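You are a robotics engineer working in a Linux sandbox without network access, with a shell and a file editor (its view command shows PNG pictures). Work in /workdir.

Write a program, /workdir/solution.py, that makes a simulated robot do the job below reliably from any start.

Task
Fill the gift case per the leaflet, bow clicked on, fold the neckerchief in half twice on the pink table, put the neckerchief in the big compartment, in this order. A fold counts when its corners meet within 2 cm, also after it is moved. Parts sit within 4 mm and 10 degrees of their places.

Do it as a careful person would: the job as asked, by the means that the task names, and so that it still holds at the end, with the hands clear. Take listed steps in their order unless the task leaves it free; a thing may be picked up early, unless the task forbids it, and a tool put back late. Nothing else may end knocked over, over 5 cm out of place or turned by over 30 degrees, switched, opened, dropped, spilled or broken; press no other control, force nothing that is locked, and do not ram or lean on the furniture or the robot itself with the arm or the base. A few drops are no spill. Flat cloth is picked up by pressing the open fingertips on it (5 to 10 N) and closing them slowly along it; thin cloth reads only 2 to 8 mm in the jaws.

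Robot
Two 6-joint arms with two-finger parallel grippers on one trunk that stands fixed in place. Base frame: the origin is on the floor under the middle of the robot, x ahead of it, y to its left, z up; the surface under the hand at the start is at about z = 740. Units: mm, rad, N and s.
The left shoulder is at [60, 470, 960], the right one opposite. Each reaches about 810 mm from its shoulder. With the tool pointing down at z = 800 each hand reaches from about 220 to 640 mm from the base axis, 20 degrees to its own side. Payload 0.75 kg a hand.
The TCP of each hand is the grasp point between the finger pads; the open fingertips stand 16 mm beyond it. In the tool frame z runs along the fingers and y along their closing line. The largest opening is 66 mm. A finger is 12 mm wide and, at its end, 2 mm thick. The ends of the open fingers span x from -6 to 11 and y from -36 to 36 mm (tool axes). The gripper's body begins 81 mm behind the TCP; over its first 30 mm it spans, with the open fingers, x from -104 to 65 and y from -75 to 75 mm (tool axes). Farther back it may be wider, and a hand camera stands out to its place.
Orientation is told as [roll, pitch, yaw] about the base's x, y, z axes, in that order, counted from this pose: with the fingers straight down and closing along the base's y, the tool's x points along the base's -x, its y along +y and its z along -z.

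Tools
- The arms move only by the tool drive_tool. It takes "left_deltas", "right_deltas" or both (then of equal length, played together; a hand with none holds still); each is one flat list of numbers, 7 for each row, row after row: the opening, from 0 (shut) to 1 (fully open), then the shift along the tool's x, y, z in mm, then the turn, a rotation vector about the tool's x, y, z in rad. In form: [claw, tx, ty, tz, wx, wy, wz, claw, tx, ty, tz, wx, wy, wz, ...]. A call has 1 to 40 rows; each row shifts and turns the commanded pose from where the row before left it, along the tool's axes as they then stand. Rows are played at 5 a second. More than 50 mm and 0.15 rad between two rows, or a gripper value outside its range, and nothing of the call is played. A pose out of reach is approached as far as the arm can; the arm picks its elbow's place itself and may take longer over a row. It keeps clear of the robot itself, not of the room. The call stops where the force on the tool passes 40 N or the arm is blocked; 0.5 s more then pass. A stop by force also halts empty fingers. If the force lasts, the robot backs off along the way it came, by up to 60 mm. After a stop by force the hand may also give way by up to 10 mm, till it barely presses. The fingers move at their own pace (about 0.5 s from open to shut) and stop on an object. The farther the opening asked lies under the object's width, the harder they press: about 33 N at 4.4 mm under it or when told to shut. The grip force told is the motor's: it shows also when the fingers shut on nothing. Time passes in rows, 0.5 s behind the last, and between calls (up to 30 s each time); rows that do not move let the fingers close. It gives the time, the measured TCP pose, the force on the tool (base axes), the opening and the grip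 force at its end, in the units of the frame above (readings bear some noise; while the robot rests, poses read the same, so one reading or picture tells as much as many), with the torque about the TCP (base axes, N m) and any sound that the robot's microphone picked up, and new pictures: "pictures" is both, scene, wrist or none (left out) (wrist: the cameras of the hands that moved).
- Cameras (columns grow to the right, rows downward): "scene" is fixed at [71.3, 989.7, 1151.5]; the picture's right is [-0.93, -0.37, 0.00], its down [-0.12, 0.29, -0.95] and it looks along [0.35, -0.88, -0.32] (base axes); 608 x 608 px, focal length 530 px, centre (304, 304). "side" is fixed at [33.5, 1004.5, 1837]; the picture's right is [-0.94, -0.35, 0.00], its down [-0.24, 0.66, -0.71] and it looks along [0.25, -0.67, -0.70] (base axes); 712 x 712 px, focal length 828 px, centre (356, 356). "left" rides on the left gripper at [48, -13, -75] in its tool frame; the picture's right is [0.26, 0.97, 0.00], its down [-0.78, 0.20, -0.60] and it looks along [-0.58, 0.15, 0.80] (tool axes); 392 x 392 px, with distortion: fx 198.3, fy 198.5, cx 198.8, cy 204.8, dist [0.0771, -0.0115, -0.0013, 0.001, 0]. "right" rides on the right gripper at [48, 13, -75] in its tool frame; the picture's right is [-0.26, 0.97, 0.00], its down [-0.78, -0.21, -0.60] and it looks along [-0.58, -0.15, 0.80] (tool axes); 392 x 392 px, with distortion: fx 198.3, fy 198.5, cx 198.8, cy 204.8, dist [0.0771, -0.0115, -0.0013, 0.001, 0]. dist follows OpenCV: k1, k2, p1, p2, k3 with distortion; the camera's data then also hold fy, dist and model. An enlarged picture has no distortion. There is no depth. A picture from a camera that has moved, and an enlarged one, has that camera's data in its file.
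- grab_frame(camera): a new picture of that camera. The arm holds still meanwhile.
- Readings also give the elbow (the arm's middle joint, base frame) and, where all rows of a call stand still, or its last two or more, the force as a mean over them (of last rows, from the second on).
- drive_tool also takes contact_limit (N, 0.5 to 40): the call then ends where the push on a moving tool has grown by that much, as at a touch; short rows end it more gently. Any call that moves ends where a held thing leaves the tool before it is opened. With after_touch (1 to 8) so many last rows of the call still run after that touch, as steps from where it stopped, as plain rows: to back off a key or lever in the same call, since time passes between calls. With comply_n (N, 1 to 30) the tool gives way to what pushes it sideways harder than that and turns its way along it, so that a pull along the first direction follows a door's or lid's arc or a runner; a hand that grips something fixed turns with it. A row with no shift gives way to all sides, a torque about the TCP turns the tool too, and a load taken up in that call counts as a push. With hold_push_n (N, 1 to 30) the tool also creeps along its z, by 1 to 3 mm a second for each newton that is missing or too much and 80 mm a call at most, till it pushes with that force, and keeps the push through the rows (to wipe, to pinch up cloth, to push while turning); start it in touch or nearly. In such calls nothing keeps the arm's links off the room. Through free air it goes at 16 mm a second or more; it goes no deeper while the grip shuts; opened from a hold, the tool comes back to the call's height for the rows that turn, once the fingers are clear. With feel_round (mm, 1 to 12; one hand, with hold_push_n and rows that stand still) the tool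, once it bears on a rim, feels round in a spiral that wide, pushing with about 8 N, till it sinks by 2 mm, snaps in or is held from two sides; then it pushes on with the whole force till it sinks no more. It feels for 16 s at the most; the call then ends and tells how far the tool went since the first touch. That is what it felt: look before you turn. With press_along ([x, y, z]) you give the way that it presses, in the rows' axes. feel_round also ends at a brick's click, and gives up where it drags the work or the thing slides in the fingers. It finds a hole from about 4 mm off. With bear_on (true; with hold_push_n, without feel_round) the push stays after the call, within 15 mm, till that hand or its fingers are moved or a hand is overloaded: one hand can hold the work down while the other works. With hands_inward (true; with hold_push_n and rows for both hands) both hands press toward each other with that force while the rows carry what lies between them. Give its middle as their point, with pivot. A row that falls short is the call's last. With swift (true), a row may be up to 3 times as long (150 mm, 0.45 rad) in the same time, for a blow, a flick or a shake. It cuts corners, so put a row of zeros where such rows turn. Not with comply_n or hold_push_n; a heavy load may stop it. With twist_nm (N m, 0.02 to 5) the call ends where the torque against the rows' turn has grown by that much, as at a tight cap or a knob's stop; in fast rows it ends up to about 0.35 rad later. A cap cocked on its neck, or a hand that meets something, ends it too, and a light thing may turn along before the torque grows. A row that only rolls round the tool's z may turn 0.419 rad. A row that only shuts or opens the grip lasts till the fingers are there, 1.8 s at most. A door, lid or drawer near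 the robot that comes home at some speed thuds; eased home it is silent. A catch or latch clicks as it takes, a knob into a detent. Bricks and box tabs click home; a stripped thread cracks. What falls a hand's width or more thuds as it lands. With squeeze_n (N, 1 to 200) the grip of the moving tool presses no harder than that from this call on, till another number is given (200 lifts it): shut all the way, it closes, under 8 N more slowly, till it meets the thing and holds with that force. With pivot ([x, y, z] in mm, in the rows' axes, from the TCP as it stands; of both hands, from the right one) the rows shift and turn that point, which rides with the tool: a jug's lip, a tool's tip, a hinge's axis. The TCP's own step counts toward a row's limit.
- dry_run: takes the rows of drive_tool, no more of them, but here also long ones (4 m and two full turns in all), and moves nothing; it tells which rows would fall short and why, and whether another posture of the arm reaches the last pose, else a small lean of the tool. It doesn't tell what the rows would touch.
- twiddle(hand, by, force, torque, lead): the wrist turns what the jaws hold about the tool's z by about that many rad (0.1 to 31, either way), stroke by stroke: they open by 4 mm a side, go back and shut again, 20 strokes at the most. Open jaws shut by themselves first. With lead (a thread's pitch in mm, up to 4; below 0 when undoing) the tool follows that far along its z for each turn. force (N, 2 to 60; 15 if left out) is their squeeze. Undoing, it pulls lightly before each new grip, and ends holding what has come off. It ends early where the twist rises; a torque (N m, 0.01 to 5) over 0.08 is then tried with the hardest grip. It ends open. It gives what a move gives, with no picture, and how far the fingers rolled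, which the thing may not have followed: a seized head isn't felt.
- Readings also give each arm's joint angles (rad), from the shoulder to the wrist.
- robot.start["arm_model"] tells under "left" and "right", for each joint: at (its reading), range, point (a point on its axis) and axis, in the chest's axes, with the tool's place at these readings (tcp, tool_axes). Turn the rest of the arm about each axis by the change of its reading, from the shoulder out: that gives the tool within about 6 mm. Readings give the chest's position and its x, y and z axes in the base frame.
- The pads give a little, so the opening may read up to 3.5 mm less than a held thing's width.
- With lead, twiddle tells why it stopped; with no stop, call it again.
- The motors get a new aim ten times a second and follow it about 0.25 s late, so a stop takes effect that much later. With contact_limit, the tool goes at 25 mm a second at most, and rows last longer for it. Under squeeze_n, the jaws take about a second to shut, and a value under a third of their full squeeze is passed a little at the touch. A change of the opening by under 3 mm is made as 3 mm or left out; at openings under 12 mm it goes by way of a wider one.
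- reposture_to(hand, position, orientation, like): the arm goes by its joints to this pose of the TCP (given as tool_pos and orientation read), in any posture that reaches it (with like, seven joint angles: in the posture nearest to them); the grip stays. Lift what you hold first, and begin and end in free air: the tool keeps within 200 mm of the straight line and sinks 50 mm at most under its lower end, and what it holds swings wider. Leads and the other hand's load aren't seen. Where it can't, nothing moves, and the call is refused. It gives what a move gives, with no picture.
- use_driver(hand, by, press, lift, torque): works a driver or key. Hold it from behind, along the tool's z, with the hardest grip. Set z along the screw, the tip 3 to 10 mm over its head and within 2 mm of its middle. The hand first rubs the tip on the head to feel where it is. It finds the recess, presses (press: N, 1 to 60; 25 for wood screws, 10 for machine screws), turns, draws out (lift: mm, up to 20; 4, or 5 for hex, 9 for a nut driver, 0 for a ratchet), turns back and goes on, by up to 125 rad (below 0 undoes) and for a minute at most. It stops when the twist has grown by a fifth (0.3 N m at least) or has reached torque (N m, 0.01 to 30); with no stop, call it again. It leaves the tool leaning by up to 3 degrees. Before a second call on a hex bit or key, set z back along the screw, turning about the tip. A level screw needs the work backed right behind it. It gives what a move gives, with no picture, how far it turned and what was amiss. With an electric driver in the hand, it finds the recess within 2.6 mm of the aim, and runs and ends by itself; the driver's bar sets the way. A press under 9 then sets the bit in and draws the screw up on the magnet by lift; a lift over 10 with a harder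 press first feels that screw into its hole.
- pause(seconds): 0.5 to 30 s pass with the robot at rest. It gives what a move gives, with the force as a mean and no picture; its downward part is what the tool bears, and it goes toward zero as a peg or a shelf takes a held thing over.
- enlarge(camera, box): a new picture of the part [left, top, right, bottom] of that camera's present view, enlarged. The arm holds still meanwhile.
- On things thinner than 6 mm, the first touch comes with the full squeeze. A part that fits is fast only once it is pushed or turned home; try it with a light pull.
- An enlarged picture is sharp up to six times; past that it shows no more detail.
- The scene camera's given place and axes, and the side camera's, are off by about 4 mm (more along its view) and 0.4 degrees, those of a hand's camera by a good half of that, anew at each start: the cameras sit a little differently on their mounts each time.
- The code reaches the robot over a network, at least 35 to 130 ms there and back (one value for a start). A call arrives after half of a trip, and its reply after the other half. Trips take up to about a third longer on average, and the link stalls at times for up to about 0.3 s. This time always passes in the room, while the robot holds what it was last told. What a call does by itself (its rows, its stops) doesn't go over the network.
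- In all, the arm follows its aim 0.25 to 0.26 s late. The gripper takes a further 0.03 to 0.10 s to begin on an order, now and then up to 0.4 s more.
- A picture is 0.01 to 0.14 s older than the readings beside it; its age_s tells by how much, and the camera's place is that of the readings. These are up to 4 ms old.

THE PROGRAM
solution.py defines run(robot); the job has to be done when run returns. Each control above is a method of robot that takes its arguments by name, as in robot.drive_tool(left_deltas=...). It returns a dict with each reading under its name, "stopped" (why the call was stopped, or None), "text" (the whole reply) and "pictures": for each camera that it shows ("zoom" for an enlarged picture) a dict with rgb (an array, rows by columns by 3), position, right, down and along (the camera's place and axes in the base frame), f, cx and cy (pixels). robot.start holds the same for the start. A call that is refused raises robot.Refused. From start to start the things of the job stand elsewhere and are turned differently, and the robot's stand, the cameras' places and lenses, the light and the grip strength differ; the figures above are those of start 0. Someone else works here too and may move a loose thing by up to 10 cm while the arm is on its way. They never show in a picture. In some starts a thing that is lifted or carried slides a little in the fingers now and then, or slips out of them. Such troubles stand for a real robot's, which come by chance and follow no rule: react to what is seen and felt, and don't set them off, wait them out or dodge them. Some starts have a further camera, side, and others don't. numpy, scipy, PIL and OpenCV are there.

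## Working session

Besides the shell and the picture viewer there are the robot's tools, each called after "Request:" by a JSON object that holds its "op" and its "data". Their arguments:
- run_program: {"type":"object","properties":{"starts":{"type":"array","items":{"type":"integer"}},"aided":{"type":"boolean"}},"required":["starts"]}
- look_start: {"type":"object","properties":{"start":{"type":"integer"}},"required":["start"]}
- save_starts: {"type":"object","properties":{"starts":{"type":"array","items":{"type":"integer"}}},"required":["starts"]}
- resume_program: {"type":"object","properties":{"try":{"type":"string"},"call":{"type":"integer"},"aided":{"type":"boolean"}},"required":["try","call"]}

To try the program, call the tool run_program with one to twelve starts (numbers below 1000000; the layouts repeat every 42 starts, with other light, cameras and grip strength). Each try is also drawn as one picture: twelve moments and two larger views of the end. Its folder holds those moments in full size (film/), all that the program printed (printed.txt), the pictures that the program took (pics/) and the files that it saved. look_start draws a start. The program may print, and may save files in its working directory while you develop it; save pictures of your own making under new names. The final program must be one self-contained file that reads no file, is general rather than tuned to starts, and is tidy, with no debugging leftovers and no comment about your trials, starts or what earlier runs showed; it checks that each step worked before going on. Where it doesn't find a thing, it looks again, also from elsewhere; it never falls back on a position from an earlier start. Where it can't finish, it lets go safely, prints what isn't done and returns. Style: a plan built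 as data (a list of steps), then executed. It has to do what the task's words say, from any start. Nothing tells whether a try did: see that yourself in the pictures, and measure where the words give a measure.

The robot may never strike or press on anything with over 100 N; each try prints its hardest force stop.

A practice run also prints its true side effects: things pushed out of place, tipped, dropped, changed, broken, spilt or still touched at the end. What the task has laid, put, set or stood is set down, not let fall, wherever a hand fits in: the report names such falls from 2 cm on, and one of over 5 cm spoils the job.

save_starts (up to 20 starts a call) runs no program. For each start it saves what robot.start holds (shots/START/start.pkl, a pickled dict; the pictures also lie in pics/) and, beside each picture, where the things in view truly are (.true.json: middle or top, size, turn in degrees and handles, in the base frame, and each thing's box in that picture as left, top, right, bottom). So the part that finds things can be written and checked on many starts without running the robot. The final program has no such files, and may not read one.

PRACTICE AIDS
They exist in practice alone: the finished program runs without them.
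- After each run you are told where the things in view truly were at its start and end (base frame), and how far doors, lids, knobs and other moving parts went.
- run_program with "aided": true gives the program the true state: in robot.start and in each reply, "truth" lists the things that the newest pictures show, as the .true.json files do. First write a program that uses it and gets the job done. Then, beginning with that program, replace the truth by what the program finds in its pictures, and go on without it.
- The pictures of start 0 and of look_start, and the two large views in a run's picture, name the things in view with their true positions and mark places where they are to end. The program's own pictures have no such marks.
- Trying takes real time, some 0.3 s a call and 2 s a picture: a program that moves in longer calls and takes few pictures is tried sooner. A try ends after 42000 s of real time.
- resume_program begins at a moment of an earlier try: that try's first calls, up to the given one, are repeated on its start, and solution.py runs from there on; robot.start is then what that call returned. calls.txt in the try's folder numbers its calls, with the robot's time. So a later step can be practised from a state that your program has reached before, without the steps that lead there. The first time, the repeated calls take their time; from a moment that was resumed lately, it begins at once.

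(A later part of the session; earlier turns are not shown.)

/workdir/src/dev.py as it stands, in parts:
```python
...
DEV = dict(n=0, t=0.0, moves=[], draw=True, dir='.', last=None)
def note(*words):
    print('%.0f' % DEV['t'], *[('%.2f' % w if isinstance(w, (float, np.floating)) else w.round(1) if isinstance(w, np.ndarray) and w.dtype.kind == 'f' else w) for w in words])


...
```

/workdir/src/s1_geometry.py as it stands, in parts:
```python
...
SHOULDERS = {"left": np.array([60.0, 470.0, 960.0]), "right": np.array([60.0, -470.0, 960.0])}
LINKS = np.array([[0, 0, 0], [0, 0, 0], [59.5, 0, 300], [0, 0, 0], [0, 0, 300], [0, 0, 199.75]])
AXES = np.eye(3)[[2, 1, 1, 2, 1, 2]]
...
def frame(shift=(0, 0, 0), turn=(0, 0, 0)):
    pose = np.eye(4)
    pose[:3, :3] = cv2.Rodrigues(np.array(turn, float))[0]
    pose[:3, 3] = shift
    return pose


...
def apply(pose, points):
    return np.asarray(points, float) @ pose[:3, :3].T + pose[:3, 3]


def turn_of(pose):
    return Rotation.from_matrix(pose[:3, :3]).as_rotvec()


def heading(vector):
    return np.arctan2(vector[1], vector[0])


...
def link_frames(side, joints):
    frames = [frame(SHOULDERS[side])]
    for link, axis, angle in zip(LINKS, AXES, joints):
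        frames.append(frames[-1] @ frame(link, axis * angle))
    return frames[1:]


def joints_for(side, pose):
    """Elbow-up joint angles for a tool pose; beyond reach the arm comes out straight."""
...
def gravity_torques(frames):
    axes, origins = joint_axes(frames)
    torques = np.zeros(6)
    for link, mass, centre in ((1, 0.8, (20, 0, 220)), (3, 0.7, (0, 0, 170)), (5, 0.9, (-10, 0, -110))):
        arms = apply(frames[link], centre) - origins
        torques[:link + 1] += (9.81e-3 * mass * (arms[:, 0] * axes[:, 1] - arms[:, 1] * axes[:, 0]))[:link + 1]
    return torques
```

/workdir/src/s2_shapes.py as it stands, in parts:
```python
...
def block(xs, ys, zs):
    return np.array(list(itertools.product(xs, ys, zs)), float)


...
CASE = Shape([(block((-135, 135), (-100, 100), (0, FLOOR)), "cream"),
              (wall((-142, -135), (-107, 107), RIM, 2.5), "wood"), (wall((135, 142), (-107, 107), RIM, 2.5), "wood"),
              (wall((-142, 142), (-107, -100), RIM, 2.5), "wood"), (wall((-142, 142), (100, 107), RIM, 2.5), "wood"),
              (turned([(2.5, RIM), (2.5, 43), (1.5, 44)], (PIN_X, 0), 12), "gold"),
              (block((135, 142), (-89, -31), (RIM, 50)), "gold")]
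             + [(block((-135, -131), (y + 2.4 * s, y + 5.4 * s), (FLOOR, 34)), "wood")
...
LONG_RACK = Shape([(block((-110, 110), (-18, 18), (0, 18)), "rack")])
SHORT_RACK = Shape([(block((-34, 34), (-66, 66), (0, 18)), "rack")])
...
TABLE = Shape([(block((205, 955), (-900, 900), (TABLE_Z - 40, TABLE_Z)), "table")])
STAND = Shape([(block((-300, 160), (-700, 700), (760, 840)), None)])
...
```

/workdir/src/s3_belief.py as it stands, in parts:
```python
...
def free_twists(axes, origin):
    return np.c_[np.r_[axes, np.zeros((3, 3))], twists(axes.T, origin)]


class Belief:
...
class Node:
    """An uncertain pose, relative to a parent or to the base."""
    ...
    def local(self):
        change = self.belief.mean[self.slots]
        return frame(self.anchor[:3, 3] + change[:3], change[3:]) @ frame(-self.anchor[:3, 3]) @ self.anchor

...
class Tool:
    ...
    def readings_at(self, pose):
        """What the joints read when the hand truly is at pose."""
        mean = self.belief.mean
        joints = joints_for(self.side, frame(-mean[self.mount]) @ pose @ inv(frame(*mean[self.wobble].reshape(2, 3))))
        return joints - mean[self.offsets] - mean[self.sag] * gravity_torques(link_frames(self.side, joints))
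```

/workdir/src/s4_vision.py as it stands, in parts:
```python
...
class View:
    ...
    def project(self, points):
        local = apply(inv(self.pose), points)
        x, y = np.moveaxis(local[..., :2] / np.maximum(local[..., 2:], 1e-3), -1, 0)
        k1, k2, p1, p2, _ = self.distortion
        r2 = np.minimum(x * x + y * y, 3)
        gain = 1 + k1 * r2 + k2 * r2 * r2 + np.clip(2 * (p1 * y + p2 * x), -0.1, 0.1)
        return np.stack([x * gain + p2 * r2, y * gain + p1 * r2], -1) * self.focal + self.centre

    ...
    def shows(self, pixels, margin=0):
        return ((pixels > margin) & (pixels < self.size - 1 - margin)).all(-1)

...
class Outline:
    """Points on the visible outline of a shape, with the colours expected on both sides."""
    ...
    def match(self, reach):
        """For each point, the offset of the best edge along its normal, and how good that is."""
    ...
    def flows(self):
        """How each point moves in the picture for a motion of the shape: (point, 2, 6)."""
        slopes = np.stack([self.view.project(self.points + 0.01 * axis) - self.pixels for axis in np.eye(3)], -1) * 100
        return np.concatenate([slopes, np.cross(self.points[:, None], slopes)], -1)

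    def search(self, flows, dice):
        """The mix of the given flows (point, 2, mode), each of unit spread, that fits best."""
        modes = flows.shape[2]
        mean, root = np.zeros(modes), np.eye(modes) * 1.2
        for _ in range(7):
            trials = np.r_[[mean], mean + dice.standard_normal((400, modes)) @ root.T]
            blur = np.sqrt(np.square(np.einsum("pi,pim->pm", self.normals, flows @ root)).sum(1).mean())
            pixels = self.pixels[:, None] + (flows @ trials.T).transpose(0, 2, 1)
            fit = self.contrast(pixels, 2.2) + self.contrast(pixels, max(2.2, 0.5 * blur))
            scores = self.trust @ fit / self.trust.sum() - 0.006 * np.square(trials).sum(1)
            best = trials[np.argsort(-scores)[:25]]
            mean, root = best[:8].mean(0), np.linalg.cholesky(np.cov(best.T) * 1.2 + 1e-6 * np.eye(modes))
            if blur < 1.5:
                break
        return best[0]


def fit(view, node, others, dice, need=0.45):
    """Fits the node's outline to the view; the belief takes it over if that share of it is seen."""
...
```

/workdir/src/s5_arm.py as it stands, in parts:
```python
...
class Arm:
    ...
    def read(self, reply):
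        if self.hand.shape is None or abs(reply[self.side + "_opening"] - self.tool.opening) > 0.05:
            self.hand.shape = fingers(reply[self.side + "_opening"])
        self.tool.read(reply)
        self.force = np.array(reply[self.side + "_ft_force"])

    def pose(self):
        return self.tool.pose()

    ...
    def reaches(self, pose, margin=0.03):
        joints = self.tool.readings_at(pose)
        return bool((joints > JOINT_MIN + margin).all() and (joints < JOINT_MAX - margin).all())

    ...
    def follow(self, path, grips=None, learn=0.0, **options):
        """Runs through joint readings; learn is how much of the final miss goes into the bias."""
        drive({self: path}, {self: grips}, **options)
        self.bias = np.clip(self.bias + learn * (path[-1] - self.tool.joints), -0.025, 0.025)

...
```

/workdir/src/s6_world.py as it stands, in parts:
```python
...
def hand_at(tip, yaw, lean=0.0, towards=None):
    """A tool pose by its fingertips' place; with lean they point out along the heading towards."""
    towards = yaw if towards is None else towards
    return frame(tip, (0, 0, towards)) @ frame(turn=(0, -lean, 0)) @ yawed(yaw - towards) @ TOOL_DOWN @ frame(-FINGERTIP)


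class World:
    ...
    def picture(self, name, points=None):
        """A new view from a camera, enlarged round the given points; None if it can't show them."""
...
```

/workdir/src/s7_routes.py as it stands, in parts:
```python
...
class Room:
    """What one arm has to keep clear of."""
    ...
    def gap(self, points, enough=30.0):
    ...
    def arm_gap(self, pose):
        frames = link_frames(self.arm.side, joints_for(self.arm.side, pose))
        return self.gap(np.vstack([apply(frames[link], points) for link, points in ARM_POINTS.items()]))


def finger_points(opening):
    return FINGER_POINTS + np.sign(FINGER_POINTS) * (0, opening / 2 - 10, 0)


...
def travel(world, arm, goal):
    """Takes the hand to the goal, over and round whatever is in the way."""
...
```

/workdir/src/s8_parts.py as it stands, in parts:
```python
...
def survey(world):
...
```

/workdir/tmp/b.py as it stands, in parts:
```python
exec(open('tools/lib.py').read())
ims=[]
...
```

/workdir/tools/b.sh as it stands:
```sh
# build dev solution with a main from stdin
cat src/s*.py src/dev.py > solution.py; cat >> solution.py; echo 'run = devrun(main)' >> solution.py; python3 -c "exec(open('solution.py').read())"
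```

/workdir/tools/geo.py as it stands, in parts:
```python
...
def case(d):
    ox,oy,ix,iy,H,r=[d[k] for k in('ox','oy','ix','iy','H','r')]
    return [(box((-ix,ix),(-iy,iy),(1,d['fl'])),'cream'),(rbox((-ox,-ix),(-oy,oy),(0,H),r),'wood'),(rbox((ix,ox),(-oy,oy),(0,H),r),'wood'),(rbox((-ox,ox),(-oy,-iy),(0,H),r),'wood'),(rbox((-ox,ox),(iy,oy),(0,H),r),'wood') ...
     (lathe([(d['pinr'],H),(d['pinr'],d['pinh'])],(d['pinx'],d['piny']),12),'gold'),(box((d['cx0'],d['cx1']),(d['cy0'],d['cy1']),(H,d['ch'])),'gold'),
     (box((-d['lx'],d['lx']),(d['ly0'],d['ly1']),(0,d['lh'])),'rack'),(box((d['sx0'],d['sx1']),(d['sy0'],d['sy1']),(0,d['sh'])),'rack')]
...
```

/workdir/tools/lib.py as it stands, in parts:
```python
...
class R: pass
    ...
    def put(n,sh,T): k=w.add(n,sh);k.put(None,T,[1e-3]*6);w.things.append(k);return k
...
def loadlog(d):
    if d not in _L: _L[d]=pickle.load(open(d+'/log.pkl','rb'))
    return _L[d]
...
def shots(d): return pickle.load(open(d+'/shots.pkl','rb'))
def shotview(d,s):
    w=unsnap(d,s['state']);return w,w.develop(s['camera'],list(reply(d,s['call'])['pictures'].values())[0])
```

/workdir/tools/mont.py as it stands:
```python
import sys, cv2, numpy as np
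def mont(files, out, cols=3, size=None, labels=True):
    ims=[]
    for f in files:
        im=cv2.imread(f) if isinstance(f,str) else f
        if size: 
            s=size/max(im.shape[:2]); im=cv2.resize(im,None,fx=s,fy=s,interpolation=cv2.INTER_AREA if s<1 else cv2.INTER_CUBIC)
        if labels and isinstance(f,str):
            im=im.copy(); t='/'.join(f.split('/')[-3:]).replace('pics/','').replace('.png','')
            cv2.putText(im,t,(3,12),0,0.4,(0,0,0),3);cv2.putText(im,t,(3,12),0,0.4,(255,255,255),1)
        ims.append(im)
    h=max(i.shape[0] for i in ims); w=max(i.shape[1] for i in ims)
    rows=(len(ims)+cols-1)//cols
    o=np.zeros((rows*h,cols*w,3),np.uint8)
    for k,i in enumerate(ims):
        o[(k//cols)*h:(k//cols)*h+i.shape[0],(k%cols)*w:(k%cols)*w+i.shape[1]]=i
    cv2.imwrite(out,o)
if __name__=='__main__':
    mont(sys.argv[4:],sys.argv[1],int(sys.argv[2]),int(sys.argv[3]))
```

View /workdir/tmp/m.png

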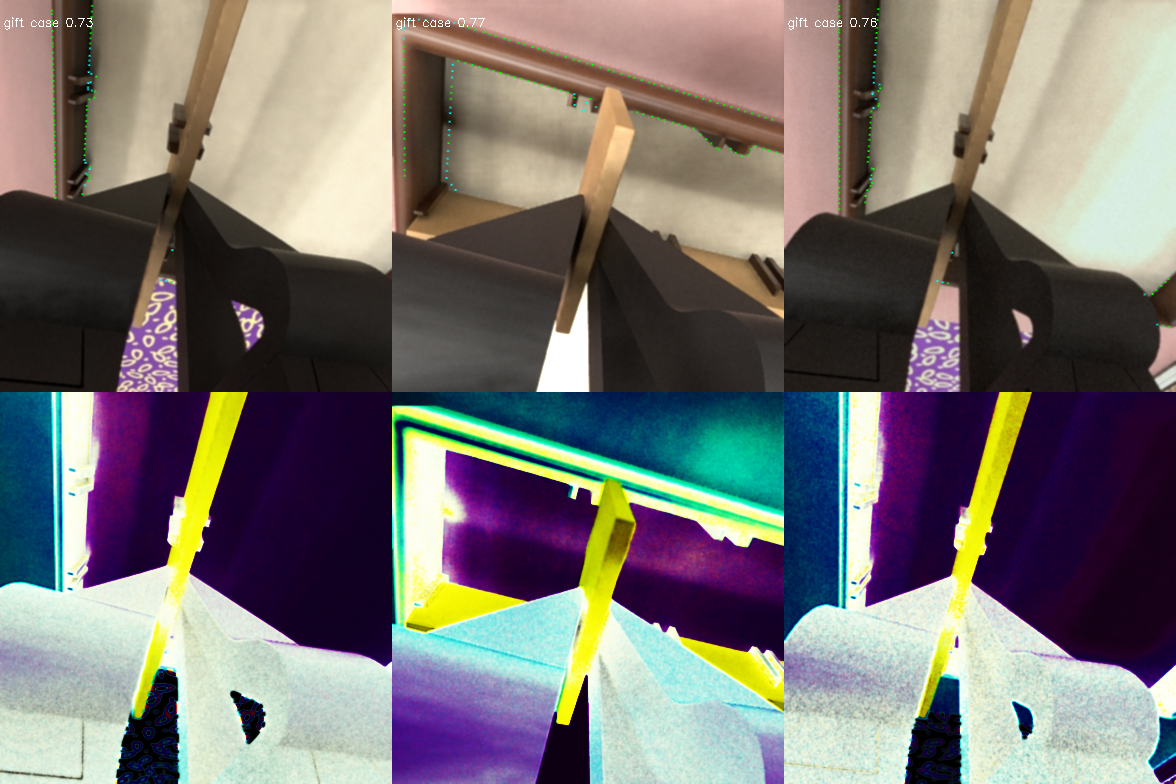

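```bash
cd /workdir; sh tools/b.sh <<'E'
def main(robot):
    DEV['draw']=False
    world=World(robot);survey(world);arm=world.arms['left'];rng=np.random.default_rng(1);c=world.case.pose();n=0
    corners=apply(c,block((-140,0,140),(-105,0,105),[20]));room=Room(world,arm);cam=world.cameras['left'];whole=world.first_views['left']
    while n<48:
        tip=rng.uniform((270,-60,815),(600,420,960));pose=hand_at(tip,rng.uniform(-2.4,1.6),rng.choice([0,0,rng.uniform(0,.8)]),heading(tip-SHOULDERS['left'])+rng.normal()*.7)
        px=whole.project(apply(whole.pose@inv(pose@cam.local()),corners))
        if not arm.reaches(pose,.15) or (whole.shows(px)&(px[:,1]<330)).sum()<6 or min(room.arm_gap(pose),room.gap(apply(pose,finger_points(66))))<28: continue
        try: travel(world,arm,pose)
        except Trouble as e: note(e);continue
        n+=1;world.picture('left')
        if n%6==0:
            q=arm.tool.readings_at(pose);d=np.array([.04,-.04,.05,.06,.06,.06])*rng.choice([-1,1],6)
            for s in (1,-1):
                if s*d[1]>0: dd=s*d*[1,.4,1,1,1,1]
                else: dd=s*d
                arm.follow([q+dd,q+dd,q+dd/2,q]);world.picture('left')
E
```

```text
(no output)
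```

Request:
{"op": "run_program", "data": {"starts": [6,0,1], "aided": true}}

```text
start 6: the program ran to its end; ended at 268 s after 150 calls; force stops 0; side effects: none; picture: runs/017_start6/film.png
truly, at the start (base frame, mm): long divider middle [415.0, 202.0, 765.0], turned 0.0 degrees; short divider middle [285.0, 333.0, 765.0], turned -90.0 degrees; short divider middle [285.0, 297.0, 765.0], turned -90.0 degrees; short divider middle [285.0, 261.0, 765.0], turned -90.0 degrees; greeting card middle [285.0, 369.0, 767.0], turned 0.0 degrees; soap box middle [480.0, 416.0, 779.0], turned 10.0 degrees; rose water bottle middle [722.0, 339.0, 785.0], turned 175.0 degrees; amber oil bottle middle [609.0, 175.0, 785.0], turned -69.0 degrees; incense box middle [618.0, 265.0, 779.0], turned 105.0 degrees; red bow middle [475.0, 271.0, 752.0], turned -138.0 degrees; neckerchief middle [437.0, -290.0, 740.0], its own corners [[325.0, -77.0, 740.0], [224.0, -402.0, 740.0], [549.0, -503.0, 740.0], [650.0, -178.0, 740.0]], 100% lying open; pink table top [580.0, -70.0, 740.0], turned -90.0 degrees; big compartment top [447.0, 45.0, 746.0], turned -90.0 degrees; gift case middle [415.0, 45.0, 765.0], turned -90.0 degrees
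truly, at the end (base frame, mm): long divider middle [415.0, 202.0, 765.0], turned 0.0 degrees; short divider middle [285.0, 333.0, 765.0], turned -90.0 degrees; short divider middle [285.0, 297.0, 765.0], turned -90.0 degrees; short divider middle [285.0, 261.0, 765.0], turned -90.0 degrees; greeting card middle [285.0, 369.0, 767.0], turned 0.0 degrees; soap box middle [480.0, 416.0, 779.0], turned 10.0 degrees; rose water bottle middle [722.0, 339.0, 785.0], turned 175.0 degrees; amber oil bottle middle [609.0, 175.0, 785.0], turned -69.0 degrees; incense box middle [618.0, 265.0, 779.0], turned 105.0 degrees; red bow middle [475.0, 271.0, 752.0], turned -138.0 degrees; neckerchief middle [437.0, -290.0, 740.0], its own corners [[325.0, -77.0, 740.0], [224.0, -402.0, 740.0], [549.0, -503.0, 740.0], [650.0, -178.0, 740.0]], 100% lying open; big compartment top [447.0, 45.0, 746.0], turned -90.0 degrees; gift case middle [415.0, 45.0, 765.0], turned -90.0 degrees

start 0: the program ran to its end; ended at 265 s after 150 calls; force stops 0; side effects: none; picture: runs/017_start0/film.png
truly, at the start (base frame, mm): long divider middle [478.0, 289.0, 759.0], turned 167.0 degrees; short divider middle [285.0, 333.0, 765.0], turned -90.0 degrees; short divider middle [285.0, 297.0, 765.0], turned -90.0 degrees; short divider middle [285.0, 261.0, 765.0], turned -90.0 degrees; greeting card middle [285.0, 369.0, 767.0], turned 0.0 degrees; soap box middle [436.0, 408.0, 779.0], turned 125.0 degrees; rose water bottle middle [622.0, 142.0, 785.0], turned 11.0 degrees; amber oil bottle middle [340.0, 460.0, 785.0], turned 117.0 degrees; incense box middle [641.0, 432.0, 779.0], turned -112.0 degrees; red bow middle [688.0, 268.0, 752.0], turned 171.0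 degrees; neckerchief middle [443.0, -317.0, 740.0], its own corners [[266.0, -155.0, 740.0], [281.0, -494.0, 740.0], [620.0, -479.0, 740.0], [605.0, -140.0, 740.0]], 100% lying open; pink table top [580.0, -70.0, 740.0], turned -90.0 degrees; big compartment top [447.0, 45.0, 746.0], turned -90.0 degrees; gift case middle [415.0, 45.0, 765.0], turned -90.0 degrees
truly, at the end (base frame, mm): long divider middle [478.0, 289.0, 759.0], turned 167.0 degrees; short divider middle [285.0, 333.0, 765.0], turned -90.0 degrees; short divider middle [285.0, 297.0, 765.0], turned -90.0 degrees; short divider middle [285.0, 261.0, 765.0], turned -90.0 degrees; greeting card middle [285.0, 369.0, 767.0], turned 0.0 degrees; soap box middle [436.0, 408.0, 779.0], turned 125.0 degrees; rose water bottle middle [622.0, 142.0, 785.0], turned 11.0 degrees; amber oil bottle middle [340.0, 460.0, 785.0], turned 117.0 degrees; incense box middle [641.0, 432.0, 779.0], turned -112.0 degrees; red bow middle [688.0, 268.0, 752.0], turned 171.0 degrees; neckerchief middle [443.0, -317.0, 740.0], its own corners [[266.0, -155.0, 740.0], [281.0, -494.0, 740.0], [620.0, -479.0, 740.0], [605.0, -140.0, 740.0]], 100% lying open; big compartment top [447.0, 45.0, 746.0], turned -90.0 degrees; gift case middle [415.0, 45.0, 765.0], turned -90.0 degrees

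start 1: the program ran to its end; ended at 253 s after 150 calls; force stops 0; side effects: none; picture: runs/017_start1/film.png
truly, at the start (base frame, mm): long divider middle [415.0, 202.0, 765.0], turned 0.0 degrees; short divider middle [285.0, 333.0, 765.0], turned -90.0 degrees; short divider middle [285.0, 297.0, 765.0], turned -90.0 degrees; short divider middle [285.0, 261.0, 765.0], turned -90.0 degrees; greeting card middle [285.0, 369.0, 767.0], turned 0.0 degrees; soap box middle [642.0, 387.0, 779.0], turned -51.0 degrees; rose water bottle middle [327.0, 462.0, 785.0], turned -22.0 degrees; amber oil bottle middle [364.0, 338.0, 785.0], turned 147.0 degrees; incense box middle [543.0, 365.0, 779.0], turned -153.0 degrees; red bow middle [650.0, 154.0, 752.0], turned 178.0 degrees; neckerchief middle [415.0, -256.0, 740.0], its own corners [[257.0, -75.0, 740.0], [234.0, -414.0, 740.0], [573.0, -437.0, 740.0], [596.0, -98.0, 740.0]], 100% lying open; pink table top [580.0, -70.0, 740.0], turned -90.0 degrees; big compartment top [447.0, 45.0, 746.0], turned -90.0 degrees; gift case middle [415.0, 45.0, 765.0], turned -90.0 degrees
truly, at the end (base frame, mm): long divider middle [415.0, 202.0, 765.0], turned 0.0 degrees; short divider middle [285.0, 333.0, 765.0], turned -90.0 degrees; short divider middle [285.0, 297.0, 765.0], turned -90.0 degrees; short divider middle [285.0, 261.0, 765.0], turned -90.0 degrees; greeting card middle [285.0, 369.0, 767.0], turned 0.0 degrees; soap box middle [642.0, 387.0, 779.0], turned -51.0 degrees; rose water bottle middle [327.0, 462.0, 785.0], turned -22.0 degrees; amber oil bottle middle [364.0, 338.0, 785.0], turned 147.0 degrees; incense box middle [543.0, 365.0, 779.0], turned -153.0 degrees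; red bow middle [650.0, 154.0, 752.0], turned 178.0 degrees; neckerchief middle [415.0, -256.0, 740.0], its own corners [[257.0, -75.0, 740.0], [234.0, -414.0, 740.0], [573.0, -437.0, 740.0], [596.0, -98.0, 740.0]], 100% lying open; pink table top [580.0, -70.0, 740.0], turned -90.0 degrees; big compartment top [447.0, 45.0, 746.0], turned -90.0 degrees; gift case middle [415.0, 45.0, 765.0], turned -90.0 degrees
```

```bash
cd /workdir; cat > tmp/c1.py <<'E'
exec(open('tools/lib.py').read())
d=sys.argv[1];DEV['draw']=False;out=[];ims=[]
C=frame((415,45,740))
for s in shots(d):
    if s['camera']!='left':continue
    w,v=shotview(d,s);a=w.arms['left'];M=C@inv(w.case.pose())
    b=Belief();cam=Node(b,None,M@v.camera.pose(),(4,4,4,.015,.015,.015),name='left');v.camera=cam
    objs=[Node(b,None,T,[0]*6,sh) for sh,T in((CASE,C),(LONG_RACK,frame((415,202,740))),(SHORT_RACK,frame((285,315,740))))]
    oth=[(TABLE,np.eye(4)),(STAND,np.eye(4))]+[(n.shape,M@n.pose()) for n in w.parts]+[(x,M@T) for x,T in v.arms]
    O=lambda o:oth+[(p.shape,p.pose()) for p in objs if p is not o]
    sh=[fit(v,o,O(o),w.dice) for o in objs]
    if sh[0]<.6: print('bad',s['call'],sh);continue
    for it in range(4):
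        H=np.diag([1e-2]*3+[1e2]*3);g=np.zeros(6);v.pose=T=cam.pose();B=-free_twists(T[:3,:3],T[:3,3]);res=[];cor=[]
        for o in objs:
            L=Outline(v,o.shape,o.pose(),O(o),600)
            if len(L)<10:continue
            off,q=L.match(2);J=np.einsum('pi,pim->pm',L.normals,L.flows()@B);W=(q>.25)*L.trust/(1+(off/1.)**2)**2/6/.25
            H+=J.T@(W[:,None]*J);g+=J.T@(W*off);res+=list(off[q>.25]);pair=np.zeros(len(L),'U16')
            for p,c in L.pairs: pair[c]='/'.join(p)
            cor.append((L.points,L.pixels+off[:,None]*L.normals,L.normals,W,pair,off,J))
        x=np.linalg.solve(H,g)
        if it<3: cam.put(None,T@frame(x[:3],x[3:]),[0]*6)
    out.append(dict(call=s['call'],q=a.tool.joints,T=T,H=H,cor=[np.concatenate(c) for c in zip(*cor)],cam=w.cameras['left'].anchor,pred=M@w.cameras['left'].pose(),t=s['state']['t'],rms=np.std(res),K=(v.focal,v.centre)))
pickle.dump(out,open(d+'/cal.pkl','wb'));print(len(out),np.mean([o['rms'] for o in out]))
P=np.concatenate([o['cor'][4] for o in out]);F=np.concatenate([o['cor'][5] for o in out]);W=np.concatenate([o['cor'][3] for o in out])
print([(str(p),int((P==p).sum()),round(float(np.average(F[P==p],weights=W[P==p]+1e-9)),2)) for p in set(P) if (P==p).sum()>300])
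E
for s in 6 0 1; do python3 tmp/c1.py runs/017_start$s & done; wait
```

```text
68 0.5101013286700078
[('gold/wood', 457, 0.01), ('wood/table', 7122, -0.2), ('gold/table', 598, -0.18), ('wood/cream', 4035, -0.18), ('rack/table', 10497, 0.04), ('cream/wood', 3793, 0.07)]
68 0.5706950343369465
[('wood/cream', 4112, -0.15), ('gold/table', 448, -0.11), ('gold/wood', 356, 0.0), ('wood/table', 7497, -0.22), ('rack/table', 11600, 0.04), ('cream/wood', 4031, 0.04)]
bad 136 [0.0, np.float64(0.515625), np.float64(1.0)]
67 0.5337118017731267
[('rack/table', 8741, 0.04), ('rack/ply', 1783, 0.47), ('wood/cream', 3671, -0.18), ('gold/wood', 427, -0.0), ('gold/table', 580, -0.15), ('cream/wood', 3618, 0.1), ('wood/table', 6099, -0.2)]
```

```bash
cd /workdir; cat > tmp/c2.py <<'E'
exec(open('tools/lib.py').read())
from scipy.optimize import least_squares
np.set_printoptions(precision=1,suppress=True,linewidth=250)
SP=dict(off=[.04]*6,sag=[0,.002,.003,.02,.02,.05],mount=[10]*3,cam=[3,3,3,.006,.006,.006],tilt=[.02,.02,0],back=[.01]*6,gain=[.03]*6,links=[3]*18,mis=[.01]*18,ecc=[.02]*12,ecc2=[.01]*12,lback=[.01]*6,foc=[.02,3,3])
def load(d):
    D=pickle.load(open(d+'/cal.pkl','rb'));M=[m for m in pickle.load(open(d+'/moves.pkl','rb')) if m[0]=='left']
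    for o in D:
        P=np.vstack([m[1] for m in M if m[6]<=o['t']]);lead=np.zeros(6)
        for v in np.diff(P,axis=0): lead=np.clip(lead+v/.004,-1,1)
        o['dir']=lead;o['load']=gravity_torques(link_frames('left',o['q']))
        pts,px,n,W,_,off,J=o['cor'];J=np.c_[J,(n*(px-o['K'][1])).sum(1),n];A=np.sqrt(W)[:,None]*np.c_[J,off];o['R']=np.linalg.qr(A,mode='r')[:9]
    return D
def model(o,p):
    q=o['q'];q=q+p['off']+p['sag']*o['load']+p['back']*o['dir']+p['gain']*(q-[-.6,.4,1.5,0,1,0])+p['ecc'][:6]*np.sin(q)+p['ecc'][6:]*np.cos(q)+p['ecc2'][:6]*np.sin(2*q)+p['ecc2'][6:]*np.cos(2*q)+p['lback']*np.tanh(o['load']/.05)
    T=frame(SHOULDERS['left']+p['mount'],p['tilt'])
    for k in range(6): T=T@frame(LINKS[k]+p['links'][3*k:3*k+3],p['mis'][3*k:3*k+3])@frame(turn=AXES[k]*q[k])
    return T@o['cam']@frame(p['cam'][:3],p['cam'][3:])
def solve(D,use,show=1):
    def un(x):
        p={k:np.zeros(len(v)) for k,v in SP.items()};i=0
        for k in use: p[k]=x[i:i+len(SP[k])]*SP[k];i+=len(SP[k])
        return p
    def err(o,p): E=inv(o['T'])@model(o,p);return np.r_[E[:3,3],cv2.Rodrigues(E[:3,:3])[0].ravel(),p['foc'],-1]
    def f(x): p=un(x);return np.r_[np.concatenate([o['R']@err(o,p) for o in D]),x]
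    r=least_squares(f,np.zeros(sum(len(SP[k]) for k in use)),max_nfev=6,method='lm' if 0 else 'trf',x_scale=10);r=least_squares(f,r.x,loss='soft_l1',f_scale=2,max_nfev=5,x_scale=10);p=un(r.x)
    print('%.1f'%(2*r.cost/len(D)),use[4:],*[f'{k} {p[k]*np.where(np.array(SP[k])<1,1e3,1)}' for k in use if show and (show>1 or k not in('off','cam'))])
    return p,np.array([err(o,p)[:6] for o in D])
B=['off','sag','mount','cam']
if __name__=='__main__':
    D=load(sys.argv[1])
    solve(D,B,2)
    for k in SP:
        if k not in B: solve(D,B+[k])
E
python3 tmp/c2.py runs/017_start6 > tmp/o6 & python3 tmp/c2.py runs/017_start0 > tmp/o0; wait; cat tmp/o6 tmp/o0
```

```text
32.7 [] off [ 14.9   3.6 -12.1 -42.3 -51.6  -1.5] sag [-0.  -0.3 -0.   7.8  1.  17.2] mount [-14.7   1.8  -0.4] cam [ 1.   0.9  0.5 -3.4  3.3  2. ]
27.5 ['tilt'] sag [-0.  -0.1 -0.5  3.8 -0.2 36.5] mount [-13.4   2.6  -1. ] tilt [-5.4  4.6  0. ]
31.7 ['back'] sag [-0.  -0.3 -0.3  8.1  0.8 11.7] mount [-14.3   1.8  -0.5] back [0.2 0.1 0.2 0.3 0.4 0.2]
31.8 ['gain'] sag [ 0.  -1.3 -0.6 13.7  4.7  5.4] mount [-14.4   1.4  -0.2] gain [ 0.7  3.5 -2.3  2.8  0.2 -0.5]
31.8 ['links'] sag [ 0.  -0.6 -0.4  6.5  5.  21.1] mount [-13.6   1.3   0.8] links [-1.   0.1  0.1 -0.3  0.1  0.1  0.2  0.1 -0.8  1.7  0.1 -0.3 -1.   0.1 -0.3 -0.5  0.1  0.3]
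26.8 ['mis'] sag [ 0.  -0.1 -0.2  4.1 -0.2 20.5] mount [-12.9   2.8  -0.7] mis [-6.2  5.4 -0.3  1.8  1.2 -0.4 -1.6 -0.4 -0.9 -2.3  0.6 -3.2  1.7 -3.3 -2.2 -0.  -1.1  0.1]
31.6 ['ecc'] sag [ 0.   0.7 -3.1 16.   7.  14.4] mount [-14.6   1.7  -1.4] ecc [  1.2 -12.6   2.8   4.7   3.5  -0.6  -1.8 -10.    1.9   2.   -0.9   0.6]
31.7 ['ecc2'] sag [-0.   1.1 -3.3 14.2  7.2 16.8] mount [-14.4   1.7  -1.5] ecc2 [ 0.5 -7.1  0.9  2.2 -0.2 -0.1 -0.   0.1 -1.   0.3 -1.8  0.7]
32.5 ['lback'] sag [ -0.   -0.3   0.    7.4  -2.3 -15.3] mount [-14.6   1.9  -0.5] lback [-0.   0.1 -0.4  0.2  0.6  1.9]
31.8 ['foc'] sag [ 0.  -0.3 -0.6  4.7  0.4 26.1] mount [-14.8   1.9  -0.8] foc [-1.5  0.1  0.7]
28.9 [] off [ -0.1  -5.5  12.2   2.7 -22.7  27.9] sag [ 0.   0.5 -1.4 -5.3 -4.6 15.2] mount [-1.9 -0.2 -1.3] cam [ 1.9 -0.7 -6.1  4.6  0.6  0.6]
24.3 ['tilt'] sag [ 0.  -0.2 -0.5  0.8 -0.7 11.8] mount [-3.9  0.5  0.4] tilt [-0.5 -9.2  0. ]
28.0 ['back'] sag [-0.   0.5 -1.5 -4.6 -5.1  8.4] mount [-1.5 -0.2 -1.4] back [0.1 0.3 0.1 0.5 0.1 0.4]
28.5 ['gain'] sag [-0.  -0.7 -0.4 -6.4 -5.1 19.9] mount [-2.3  0.2 -0.5] gain [-1.5  4.9 -0.8 -0.8 -1.5 -0.2]
28.0 ['links'] sag [ 0.   0.1  0.3 -4.9 -3.8  6.5] mount [-1.5 -0.1  0.9] links [-0.1 -0.   0.1 -2.6 -0.1  0.1  0.  -0.1 -0.   0.6 -0.1  0.7 -0.  -0.1  0.7 -0.  -0.1 -1.8]
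23.8 ['mis'] sag [-0.  -0.1 -0.4  2.2  0.6 13.7] mount [-4.   0.7  0.6] mis [ -1.9 -10.    1.3   3.2   1.2  -1.4   0.4   1.7  -1.1   1.4  -0.2  -1.1  -0.7  -2.9   1.1   2.3   1.3   2.9]
27.6 ['ecc'] sag [ 0.  -1.4  0.1 -7.9 -5.3 -6.6] mount [-2.5  0.5 -1. ] ecc [-0.5 11.2 -1.4  0.6  5.5 -0.3 -2.9  3.9  0.2 -4.3  3.8 -0.9]
27.6 ['ecc2'] sag [ 0.  -0.3 -0.3 -9.4 -5.4  0.8] mount [-2.6  0.7 -1.2] ecc2 [ 0.   2.6 -0.6 -0.3  1.8 -0.2 -1.3 -0.2  0.6 -1.3 -1.2 -0.5]
28.9 ['lback'] sag [-0.   0.5 -1.4 -5.4 -4.5 17.4] mount [-1.9 -0.2 -1.3] lback [-0.  -0.5  0.5  0.  -0.  -0.1]
28.7 ['foc'] sag [-0.   0.5 -1.6 -6.3 -4.6 17.8] mount [-1.9 -0.1 -1.2] foc [-1.4  0.1  0.2]
```

```bash
cd /workdir; cat > tmp/c3.py <<'E'
import sys
__name__='x';exec(open('tmp/c2.py').read())
np.set_printoptions(precision=2)
d=sys.argv[1];D=load(d);L=loadlog(d);U=['off','mount','cam','tilt']
p,E=solve(D,U,2)
good=np.array([np.sqrt(np.diag(inv(o['H']))) for o in D]);g=np.argsort(good[:,:3].sum(1))[:25];print('res',E[g].std(0)*[1,1,1,1e3,1e3,1e3],'meas',good[g].mean(0)*[1,1,1,1e3,1e3,1e3])
print(np.sort([norm(o['R']@np.r_[e,0,0,0,-1])**2 for o,e in zip(D,E)]).round()[::4],np.mean([norm(o['R'][6:,9])**2 for o in D]))
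def pc(p): T=np.eye(4);T[:3,:3]=Rotation.from_matrix(np.array([p[k] for k in('right','down','along')]).T).as_matrix();T[:3,3]=p['position'];return T
X=[]
for o in D:
    T=inv(link_frames('left',o['q'])[-1])@pc(L[o['call']][2]['pictures']['left'])@inv(o['cam']);X.append(np.r_[T[:3,3],turn_of(T)*1e3])
    o['q']=joints_for('left',pc(L[o['call']][2]['pictures']['left'])@inv(o['cam']))
print('pic vs reading',np.mean(X,0),np.std(X,0),np.median(abs(X-np.median(X,0)),0));print(L[o['call']][2]['pictures'])
solve(D,U,0)
for o in D: o['q']=np.array(L[o['call']-1][2]['left_joint angles'])[[0,1,3,4,5,6]]*[-1,1,1,-1,1,-1]
solve(D,U,0)
E
python3 tmp/c3.py runs/017_start6 > tmp/o6 & python3 tmp/c3.py runs/017_start0 > tmp/o0; wait; cat tmp/o6 tmp/o0
```

```text
28.0 [] off [ 14.8   -2.8   -9.68 -41.69 -51.92  -1.27] mount [-13.12   2.15  -1.11] cam [ 0.7   1.38 -0.16 -2.46  4.52  2.6 ] tilt [-3.52  6.74  0.  ]
res [1.24 1.31 0.64 3.94 3.51 2.77] meas [0.61 0.49 0.28 1.78 2.16 1.54]
[  4.   6.  10.  12.  14.  16.  21.  22.  26.  28.  30.  35.  45.  50.  69.  78. 398.] 5.156378989436272
pic vs reading [-0.03  0.06 -0.13 -1.04 -0.81  0.04] [0.2  0.21 0.22 0.98 0.7  0.89] [0.11 0.12 0.11 0.51 0.43 0.45]
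{'left': {'position': array([ 262.2,  162. , 1036.4]), 'right': array([-0.21,  0.98,  0.08]), 'down': array([0.79, 0.12, 0.6 ]), 'along': array([ 0.57,  0.19, -0.8 ]), 'f': 198.3, 'cx': 198.8, 'cy': 204.8, 'fy': 198.5, 'dist': array([ 0.08, -0.01, -0.  ,  0.  ,  0.  ]), 'model': 'radial', 'age_s': 0.051}}
23.2 []
37.8 []
24.6 [] off [ -0.11   5.33   4.79   1.73 -24.55  27.71] mount [-3.63  0.11  0.27] cam [ 1.96 -1.32 -4.78  4.95 -0.15  0.41] tilt [ 0.65 -8.04  0.  ]
res [0.87 0.54 0.43 2.46 2.82 1.63] meas [0.6  0.47 0.25 1.78 2.22 1.53]
[  5.   6.   9.  12.  14.  16.  17.  19.  20.  24.  25.  28.  34.  48.  69.  91. 166.] 5.783084672171211
pic vs reading [-0.19  0.32 -0.19 -0.56  0.4  -0.05] [0.19 0.22 0.21 1.04 1.13 0.85] [0.11 0.14 0.11 0.79 0.67 0.44]
{'left': {'position': array([ 303.4,   27.6, 1044.7]), 'right': array([-0.93,  0.36, -0.06]), 'down': array([ 0.36,  0.93, -0.01]), 'along': array([ 0.05, -0.04, -1.  ]), 'f': 198.3, 'cx': 198.8, 'cy': 204.8, 'fy': 198.5, 'dist': array([ 0.08, -0.01, -0.  ,  0.  ,  0.  ]), 'model': 'radial', 'age_s': 0.025}}
21.9 []
33.6 []
```

```bash
cd /workdir; cat > tools/fric.py <<'E'
exec(open('tools/lib.py').read())
np.set_printoptions(precision=1,suppress=True,linewidth=250,formatter={'float':lambda x:'%6.1f'%x})
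ALL=[[] for j in range(6)]
for f in sys.argv[1:]:
  M=pickle.load(open(f+'/moves.pkl','rb'));last=None;D=[[] for j in range(6)]
  for s,path,cmd,q,b,F,t in M:
    if s!='left':continue
    if last is not None and norm(F)<6:
        P=np.r_[[last],path];load=gravity_torques(link_frames(s,q))
        for j in range(6):
            v=P[-1,j]-P[-2,j]
            if abs(v)>0.003 and abs(q-last)[j]>0.003: D[j].append((load[j],v*1e3,(cmd-q)[j]*1e3,q[j],len(path)))
    last=q
  for j in range(6): ALL[j].append(np.array(D[j]))
for j in range(6):
  for d in ALL[j]+[np.vstack(ALL[j])]:
    o=[]
    for m in ([1,1,1,1,0,0],[1,1,1,1,1,1]):
        A=np.c_[np.ones(len(d)),d[:,0]*(j<5),np.sign(d[:,1]),np.sign(d[:,1])*abs(d[:,0])*(j<5),d[:,3],np.clip(d[:,1]/100,-1,1)]*m
        x=np.linalg.lstsq(A,d[:,2],rcond=None)[0];o+=[x[:sum(m)],'%.1f'%np.std(A@x-d[:,2])]
    print(j,len(d),*o)
E
python3 tools/fric.py runs/017*
```

```text
0 5 [   0.5    0.0    2.4    0.0] 2.9 [  17.2   -0.0    1.5    0.0   20.8    0.3] 2.0
0 10 [  -2.4    0.0    1.0    0.0] 2.3 [   1.3    0.0    1.0    0.0    5.7    0.2] 2.1
0 9 [   2.0    0.0    0.8    0.0] 2.7 [   3.9    0.0    0.6    0.0    3.1    0.1] 2.6
0 24 [  -0.2    0.0    0.9    0.0] 3.3 [   3.1    0.0    0.8    0.0    5.0    0.2] 3.2
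1 12 [  -8.7   -1.2    6.9    0.8] 4.0 [  -2.3   -3.0    3.2    0.9   12.8   24.1] 3.9
1 11 [  -0.4   -2.6   -3.5    2.4] 2.4 [ -12.5    0.6    2.0    2.3  -21.8  -32.2] 1.9
1 8 [ -10.2   -0.5  -30.0    6.8] 3.3 [ -37.3    5.2  -15.5    4.5  -29.9   -4.4] 3.3
1 31 [  -2.3   -2.0   -2.7    2.2] 3.8 [ -15.7    1.2   -0.3    2.1  -21.2  -11.9] 3.7
2 15 [  -9.3   -0.5    4.6    1.3] 5.8 [ -84.2   12.8    2.1    2.1   17.6    0.5] 5.0
2 14 [ -12.2    1.7   -9.4    5.1] 4.0 [  13.9   -5.6   -5.3   -2.3    0.2   90.4] 2.3
2 12 [  12.4   -5.6   -7.8    4.5] 3.8 [   1.8   -4.0   -7.0    4.5    2.5   -1.8] 3.7
2 41 [  -2.4   -1.7   -6.4    4.2] 5.3 [ -20.2    0.1   -8.4    1.4    6.6   48.7] 4.6
3 9 [   1.0  -26.0    3.6    3.2] 2.4 [   1.9  -48.9    4.6    3.0   -8.7   -2.2] 2.2
3 8 [  -1.3  -45.7    4.1   -0.5] 3.9 [  -3.4  118.6    6.5  -24.5   45.3    2.0] 2.6
3 11 [   1.2  -24.7    8.4  -50.3] 3.2 [   0.0  -18.2  -12.4  -11.2    9.9   60.7] 2.9
3 28 [   0.4  -26.8    5.1  -14.4] 3.9 [  -0.7   -1.3   -7.2   -3.1   12.0   39.2] 3.5
4 11 [   4.1  -11.6    4.6   12.6] 4.3 [   2.2   -8.0   -0.2   11.0    1.0   17.9] 4.2
4 10 [   0.9   -1.2    5.3    2.8] 2.0 [   2.8   -4.4   11.6    4.2   -1.5  -22.5] 1.6
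4 13 [  -1.7    7.3    3.2   -1.0] 5.1 [  -4.6   10.6  -13.9   -1.5    1.6   60.8] 3.7
4 34 [   0.6    0.7    4.5    4.7] 4.7 [  -2.2    5.5   -3.5    3.1    1.9   28.5] 4.5
5 10 [   0.2    0.0    4.6    0.0] 4.3 [  -0.5   -0.0    5.4    0.0    1.5   -0.1] 4.1
5 10 [   1.3    0.0    4.6    0.0] 6.0 [  -2.1    0.0    3.8    0.0    4.5    1.1] 5.1
5 12 [   1.3    0.0    3.2    0.0] 6.8 [   2.7    0.0   -6.4    0.0   -0.8   34.8] 6.6
5 32 [   1.1    0.0    4.0    0.0] 5.9 [   0.6    0.0    0.6    0.0    1.1   12.5] 5.8
```

```bash
cd /workdir; sed -i 's/v=P\[-1,j\]-P\[-2,j\]/v=P[-1,j]-P[-2 if norm(P[-1]-P[-2])>1e-5 or len(P)<3 else -3,j]/' tools/fric.py; python3 tools/fric.py runs/017*
```

```text
0 47 [   0.7    0.0    2.4    0.0] 3.1 [   0.4   -0.0    4.2    0.0   -0.6   -4.6] 2.9
0 48 [  -0.1    0.0    1.2    0.0] 3.1 [   0.1    0.0    1.9    0.0    0.4   -2.1] 3.1
0 55 [   0.5    0.0    0.6    0.0] 3.7 [   0.5   -0.0    1.7    0.0   -0.0   -2.8] 3.7
0 150 [   0.3    0.0    1.4    0.0] 3.5 [   0.3   -0.0    2.5    0.0   -0.1   -3.0] 3.4
1 56 [  -3.6   -2.0    3.9    1.3] 3.7 [ -16.5    0.9    1.7    1.5  -19.5    3.3] 3.5
1 48 [  -3.7   -2.2    3.1    1.4] 4.7 [  -7.9   -1.2    2.5    1.3   -7.7    3.3] 4.6
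1 52 [  -6.1   -1.4    0.8    1.7] 4.4 [ -19.6    1.7   -1.0    1.9  -19.5    2.0] 4.3
1 156 [  -4.8   -1.8    2.3    1.5] 4.4 [ -13.4    0.2    1.1    1.6  -13.7    3.0] 4.3
2 61 [  -2.2   -2.2    6.0    0.7] 5.4 [ -14.6    0.2    2.7    1.2    2.5    2.6] 5.3
2 52 [  -0.2   -1.9   -3.3    2.9] 5.6 [  -9.8   -0.4   -6.5    3.3    2.6    3.5] 5.4
2 57 [  25.2   -9.5  -10.3    4.8] 6.0 [  21.8   -8.2  -17.8    6.2   -0.3    6.2] 5.7
2 170 [   8.4   -4.8   -3.1    3.0] 5.9 [  -4.7   -2.2   -6.7    3.5    2.6    3.7] 5.7
3 31 [  -1.3  -18.8    1.0   15.0] 4.2 [  -1.8   -0.4    0.8   15.6    8.1    0.1] 4.0
3 26 [  -1.5  -24.9    3.1  -10.4] 5.8 [  -1.2  -17.4    1.2  -14.6    1.9    7.3] 5.4
3 34 [   0.8  -30.1    4.0  -14.9] 3.4 [   0.3  -11.1    3.2  -14.7    7.3    2.4] 3.2
3 91 [  -0.6  -23.9    2.8   -2.0] 4.7 [  -1.0   -7.1    1.9   -2.0    6.6    2.6] 4.5
4 54 [   2.1   -3.5    3.2   12.6] 4.2 [   5.9   -4.3    1.5    9.9   -3.6    7.4] 3.8
4 47 [   0.4   -0.4    3.5    8.2] 4.6 [   1.0    3.6    1.2    4.3   -0.7    9.0] 4.2
4 57 [  -1.0   -0.1    3.5   -2.2] 4.7 [  -4.0    6.9    2.5   -2.3    2.4    3.0] 4.6
4 158 [   0.4    0.7    3.3    7.9] 4.7 [   0.2    4.9    1.6    5.7   -0.0    6.2] 4.5
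5 56 [   1.1    0.0    4.9    0.0] 5.2 [   1.0   -0.0    3.3    0.0    0.5    2.0] 5.1
5 50 [   2.6    0.0    3.9    0.0] 5.7 [   1.2    0.0    3.3    0.0    2.3   -0.6] 5.4
5 60 [  -0.6    0.0    2.9    0.0] 5.7 [  -1.2   -0.0    2.3    0.0    0.9    0.3] 5.7
5 166 [   1.0    0.0    3.9    0.0] 5.7 [   0.4    0.0    3.1    0.0    1.1    0.5] 5.7
```

```bash
cd /workdir; sed -n '1,/ALL\[j\].append/p' tools/fric.py > tmp/f2.py; cat >> tmp/f2.py <<'E'
for j in range(6):
  tot=0;o=[]
  for d in ALL[j]:
    A=np.c_[np.ones(len(d)),d[:,0]*(j<5),np.sign(d[:,1]),np.sign(d[:,1])*abs(d[:,0])*(j<5)]
    r=d[:,2]-A@np.linalg.lstsq(A,d[:,2],rcond=None)[0]
    w=np.arange(1,900,.5);P=abs(np.exp(1j*w[:,None]*d[:,3])@r)**2/(r@r);tot=tot+P;o+=[(w[P.argmax()],round(P.max(),1),'ac %.2f'%(r[1:]@r[:-1]/(r@r)))]
  print(j,[tuple(map(str,x)) for x in o],w[tot.argmax()],tot.max().round(1))
E
python3 tmp/f2.py runs/017*
```

```text
0 [('722.5', '6.3', 'ac -0.00'), ('223.0', '7.1', 'ac -0.10'), ('659.5', '6.0', 'ac -0.20')] 661.0 10.6
1 [('236.0', '5.0', 'ac -0.19'), ('309.5', '4.2', 'ac -0.10'), ('746.0', '7.6', 'ac -0.09')] 758.0 11.2
2 [('628.5', '4.4', 'ac -0.07'), ('317.5', '6.1', 'ac 0.02'), ('628.0', '7.4', 'ac -0.24')] 628.0 12.1
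3 [('400.5', '8.9', 'ac 0.04'), ('626.5', '5.0', 'ac -0.02'), ('843.5', '8.2', 'ac 0.01')] 659.0 12.6
4 [('254.0', '5.8', 'ac -0.10'), ('359.0', '10.2', 'ac 0.28'), ('249.0', '8.0', 'ac -0.11')] 358.5 11.5
5 [('288.0', '6.2', 'ac 0.11'), ('122.5', '7.3', 'ac 0.01'), ('296.0', '6.9', 'ac 0.30')] 33.0 10.6
```

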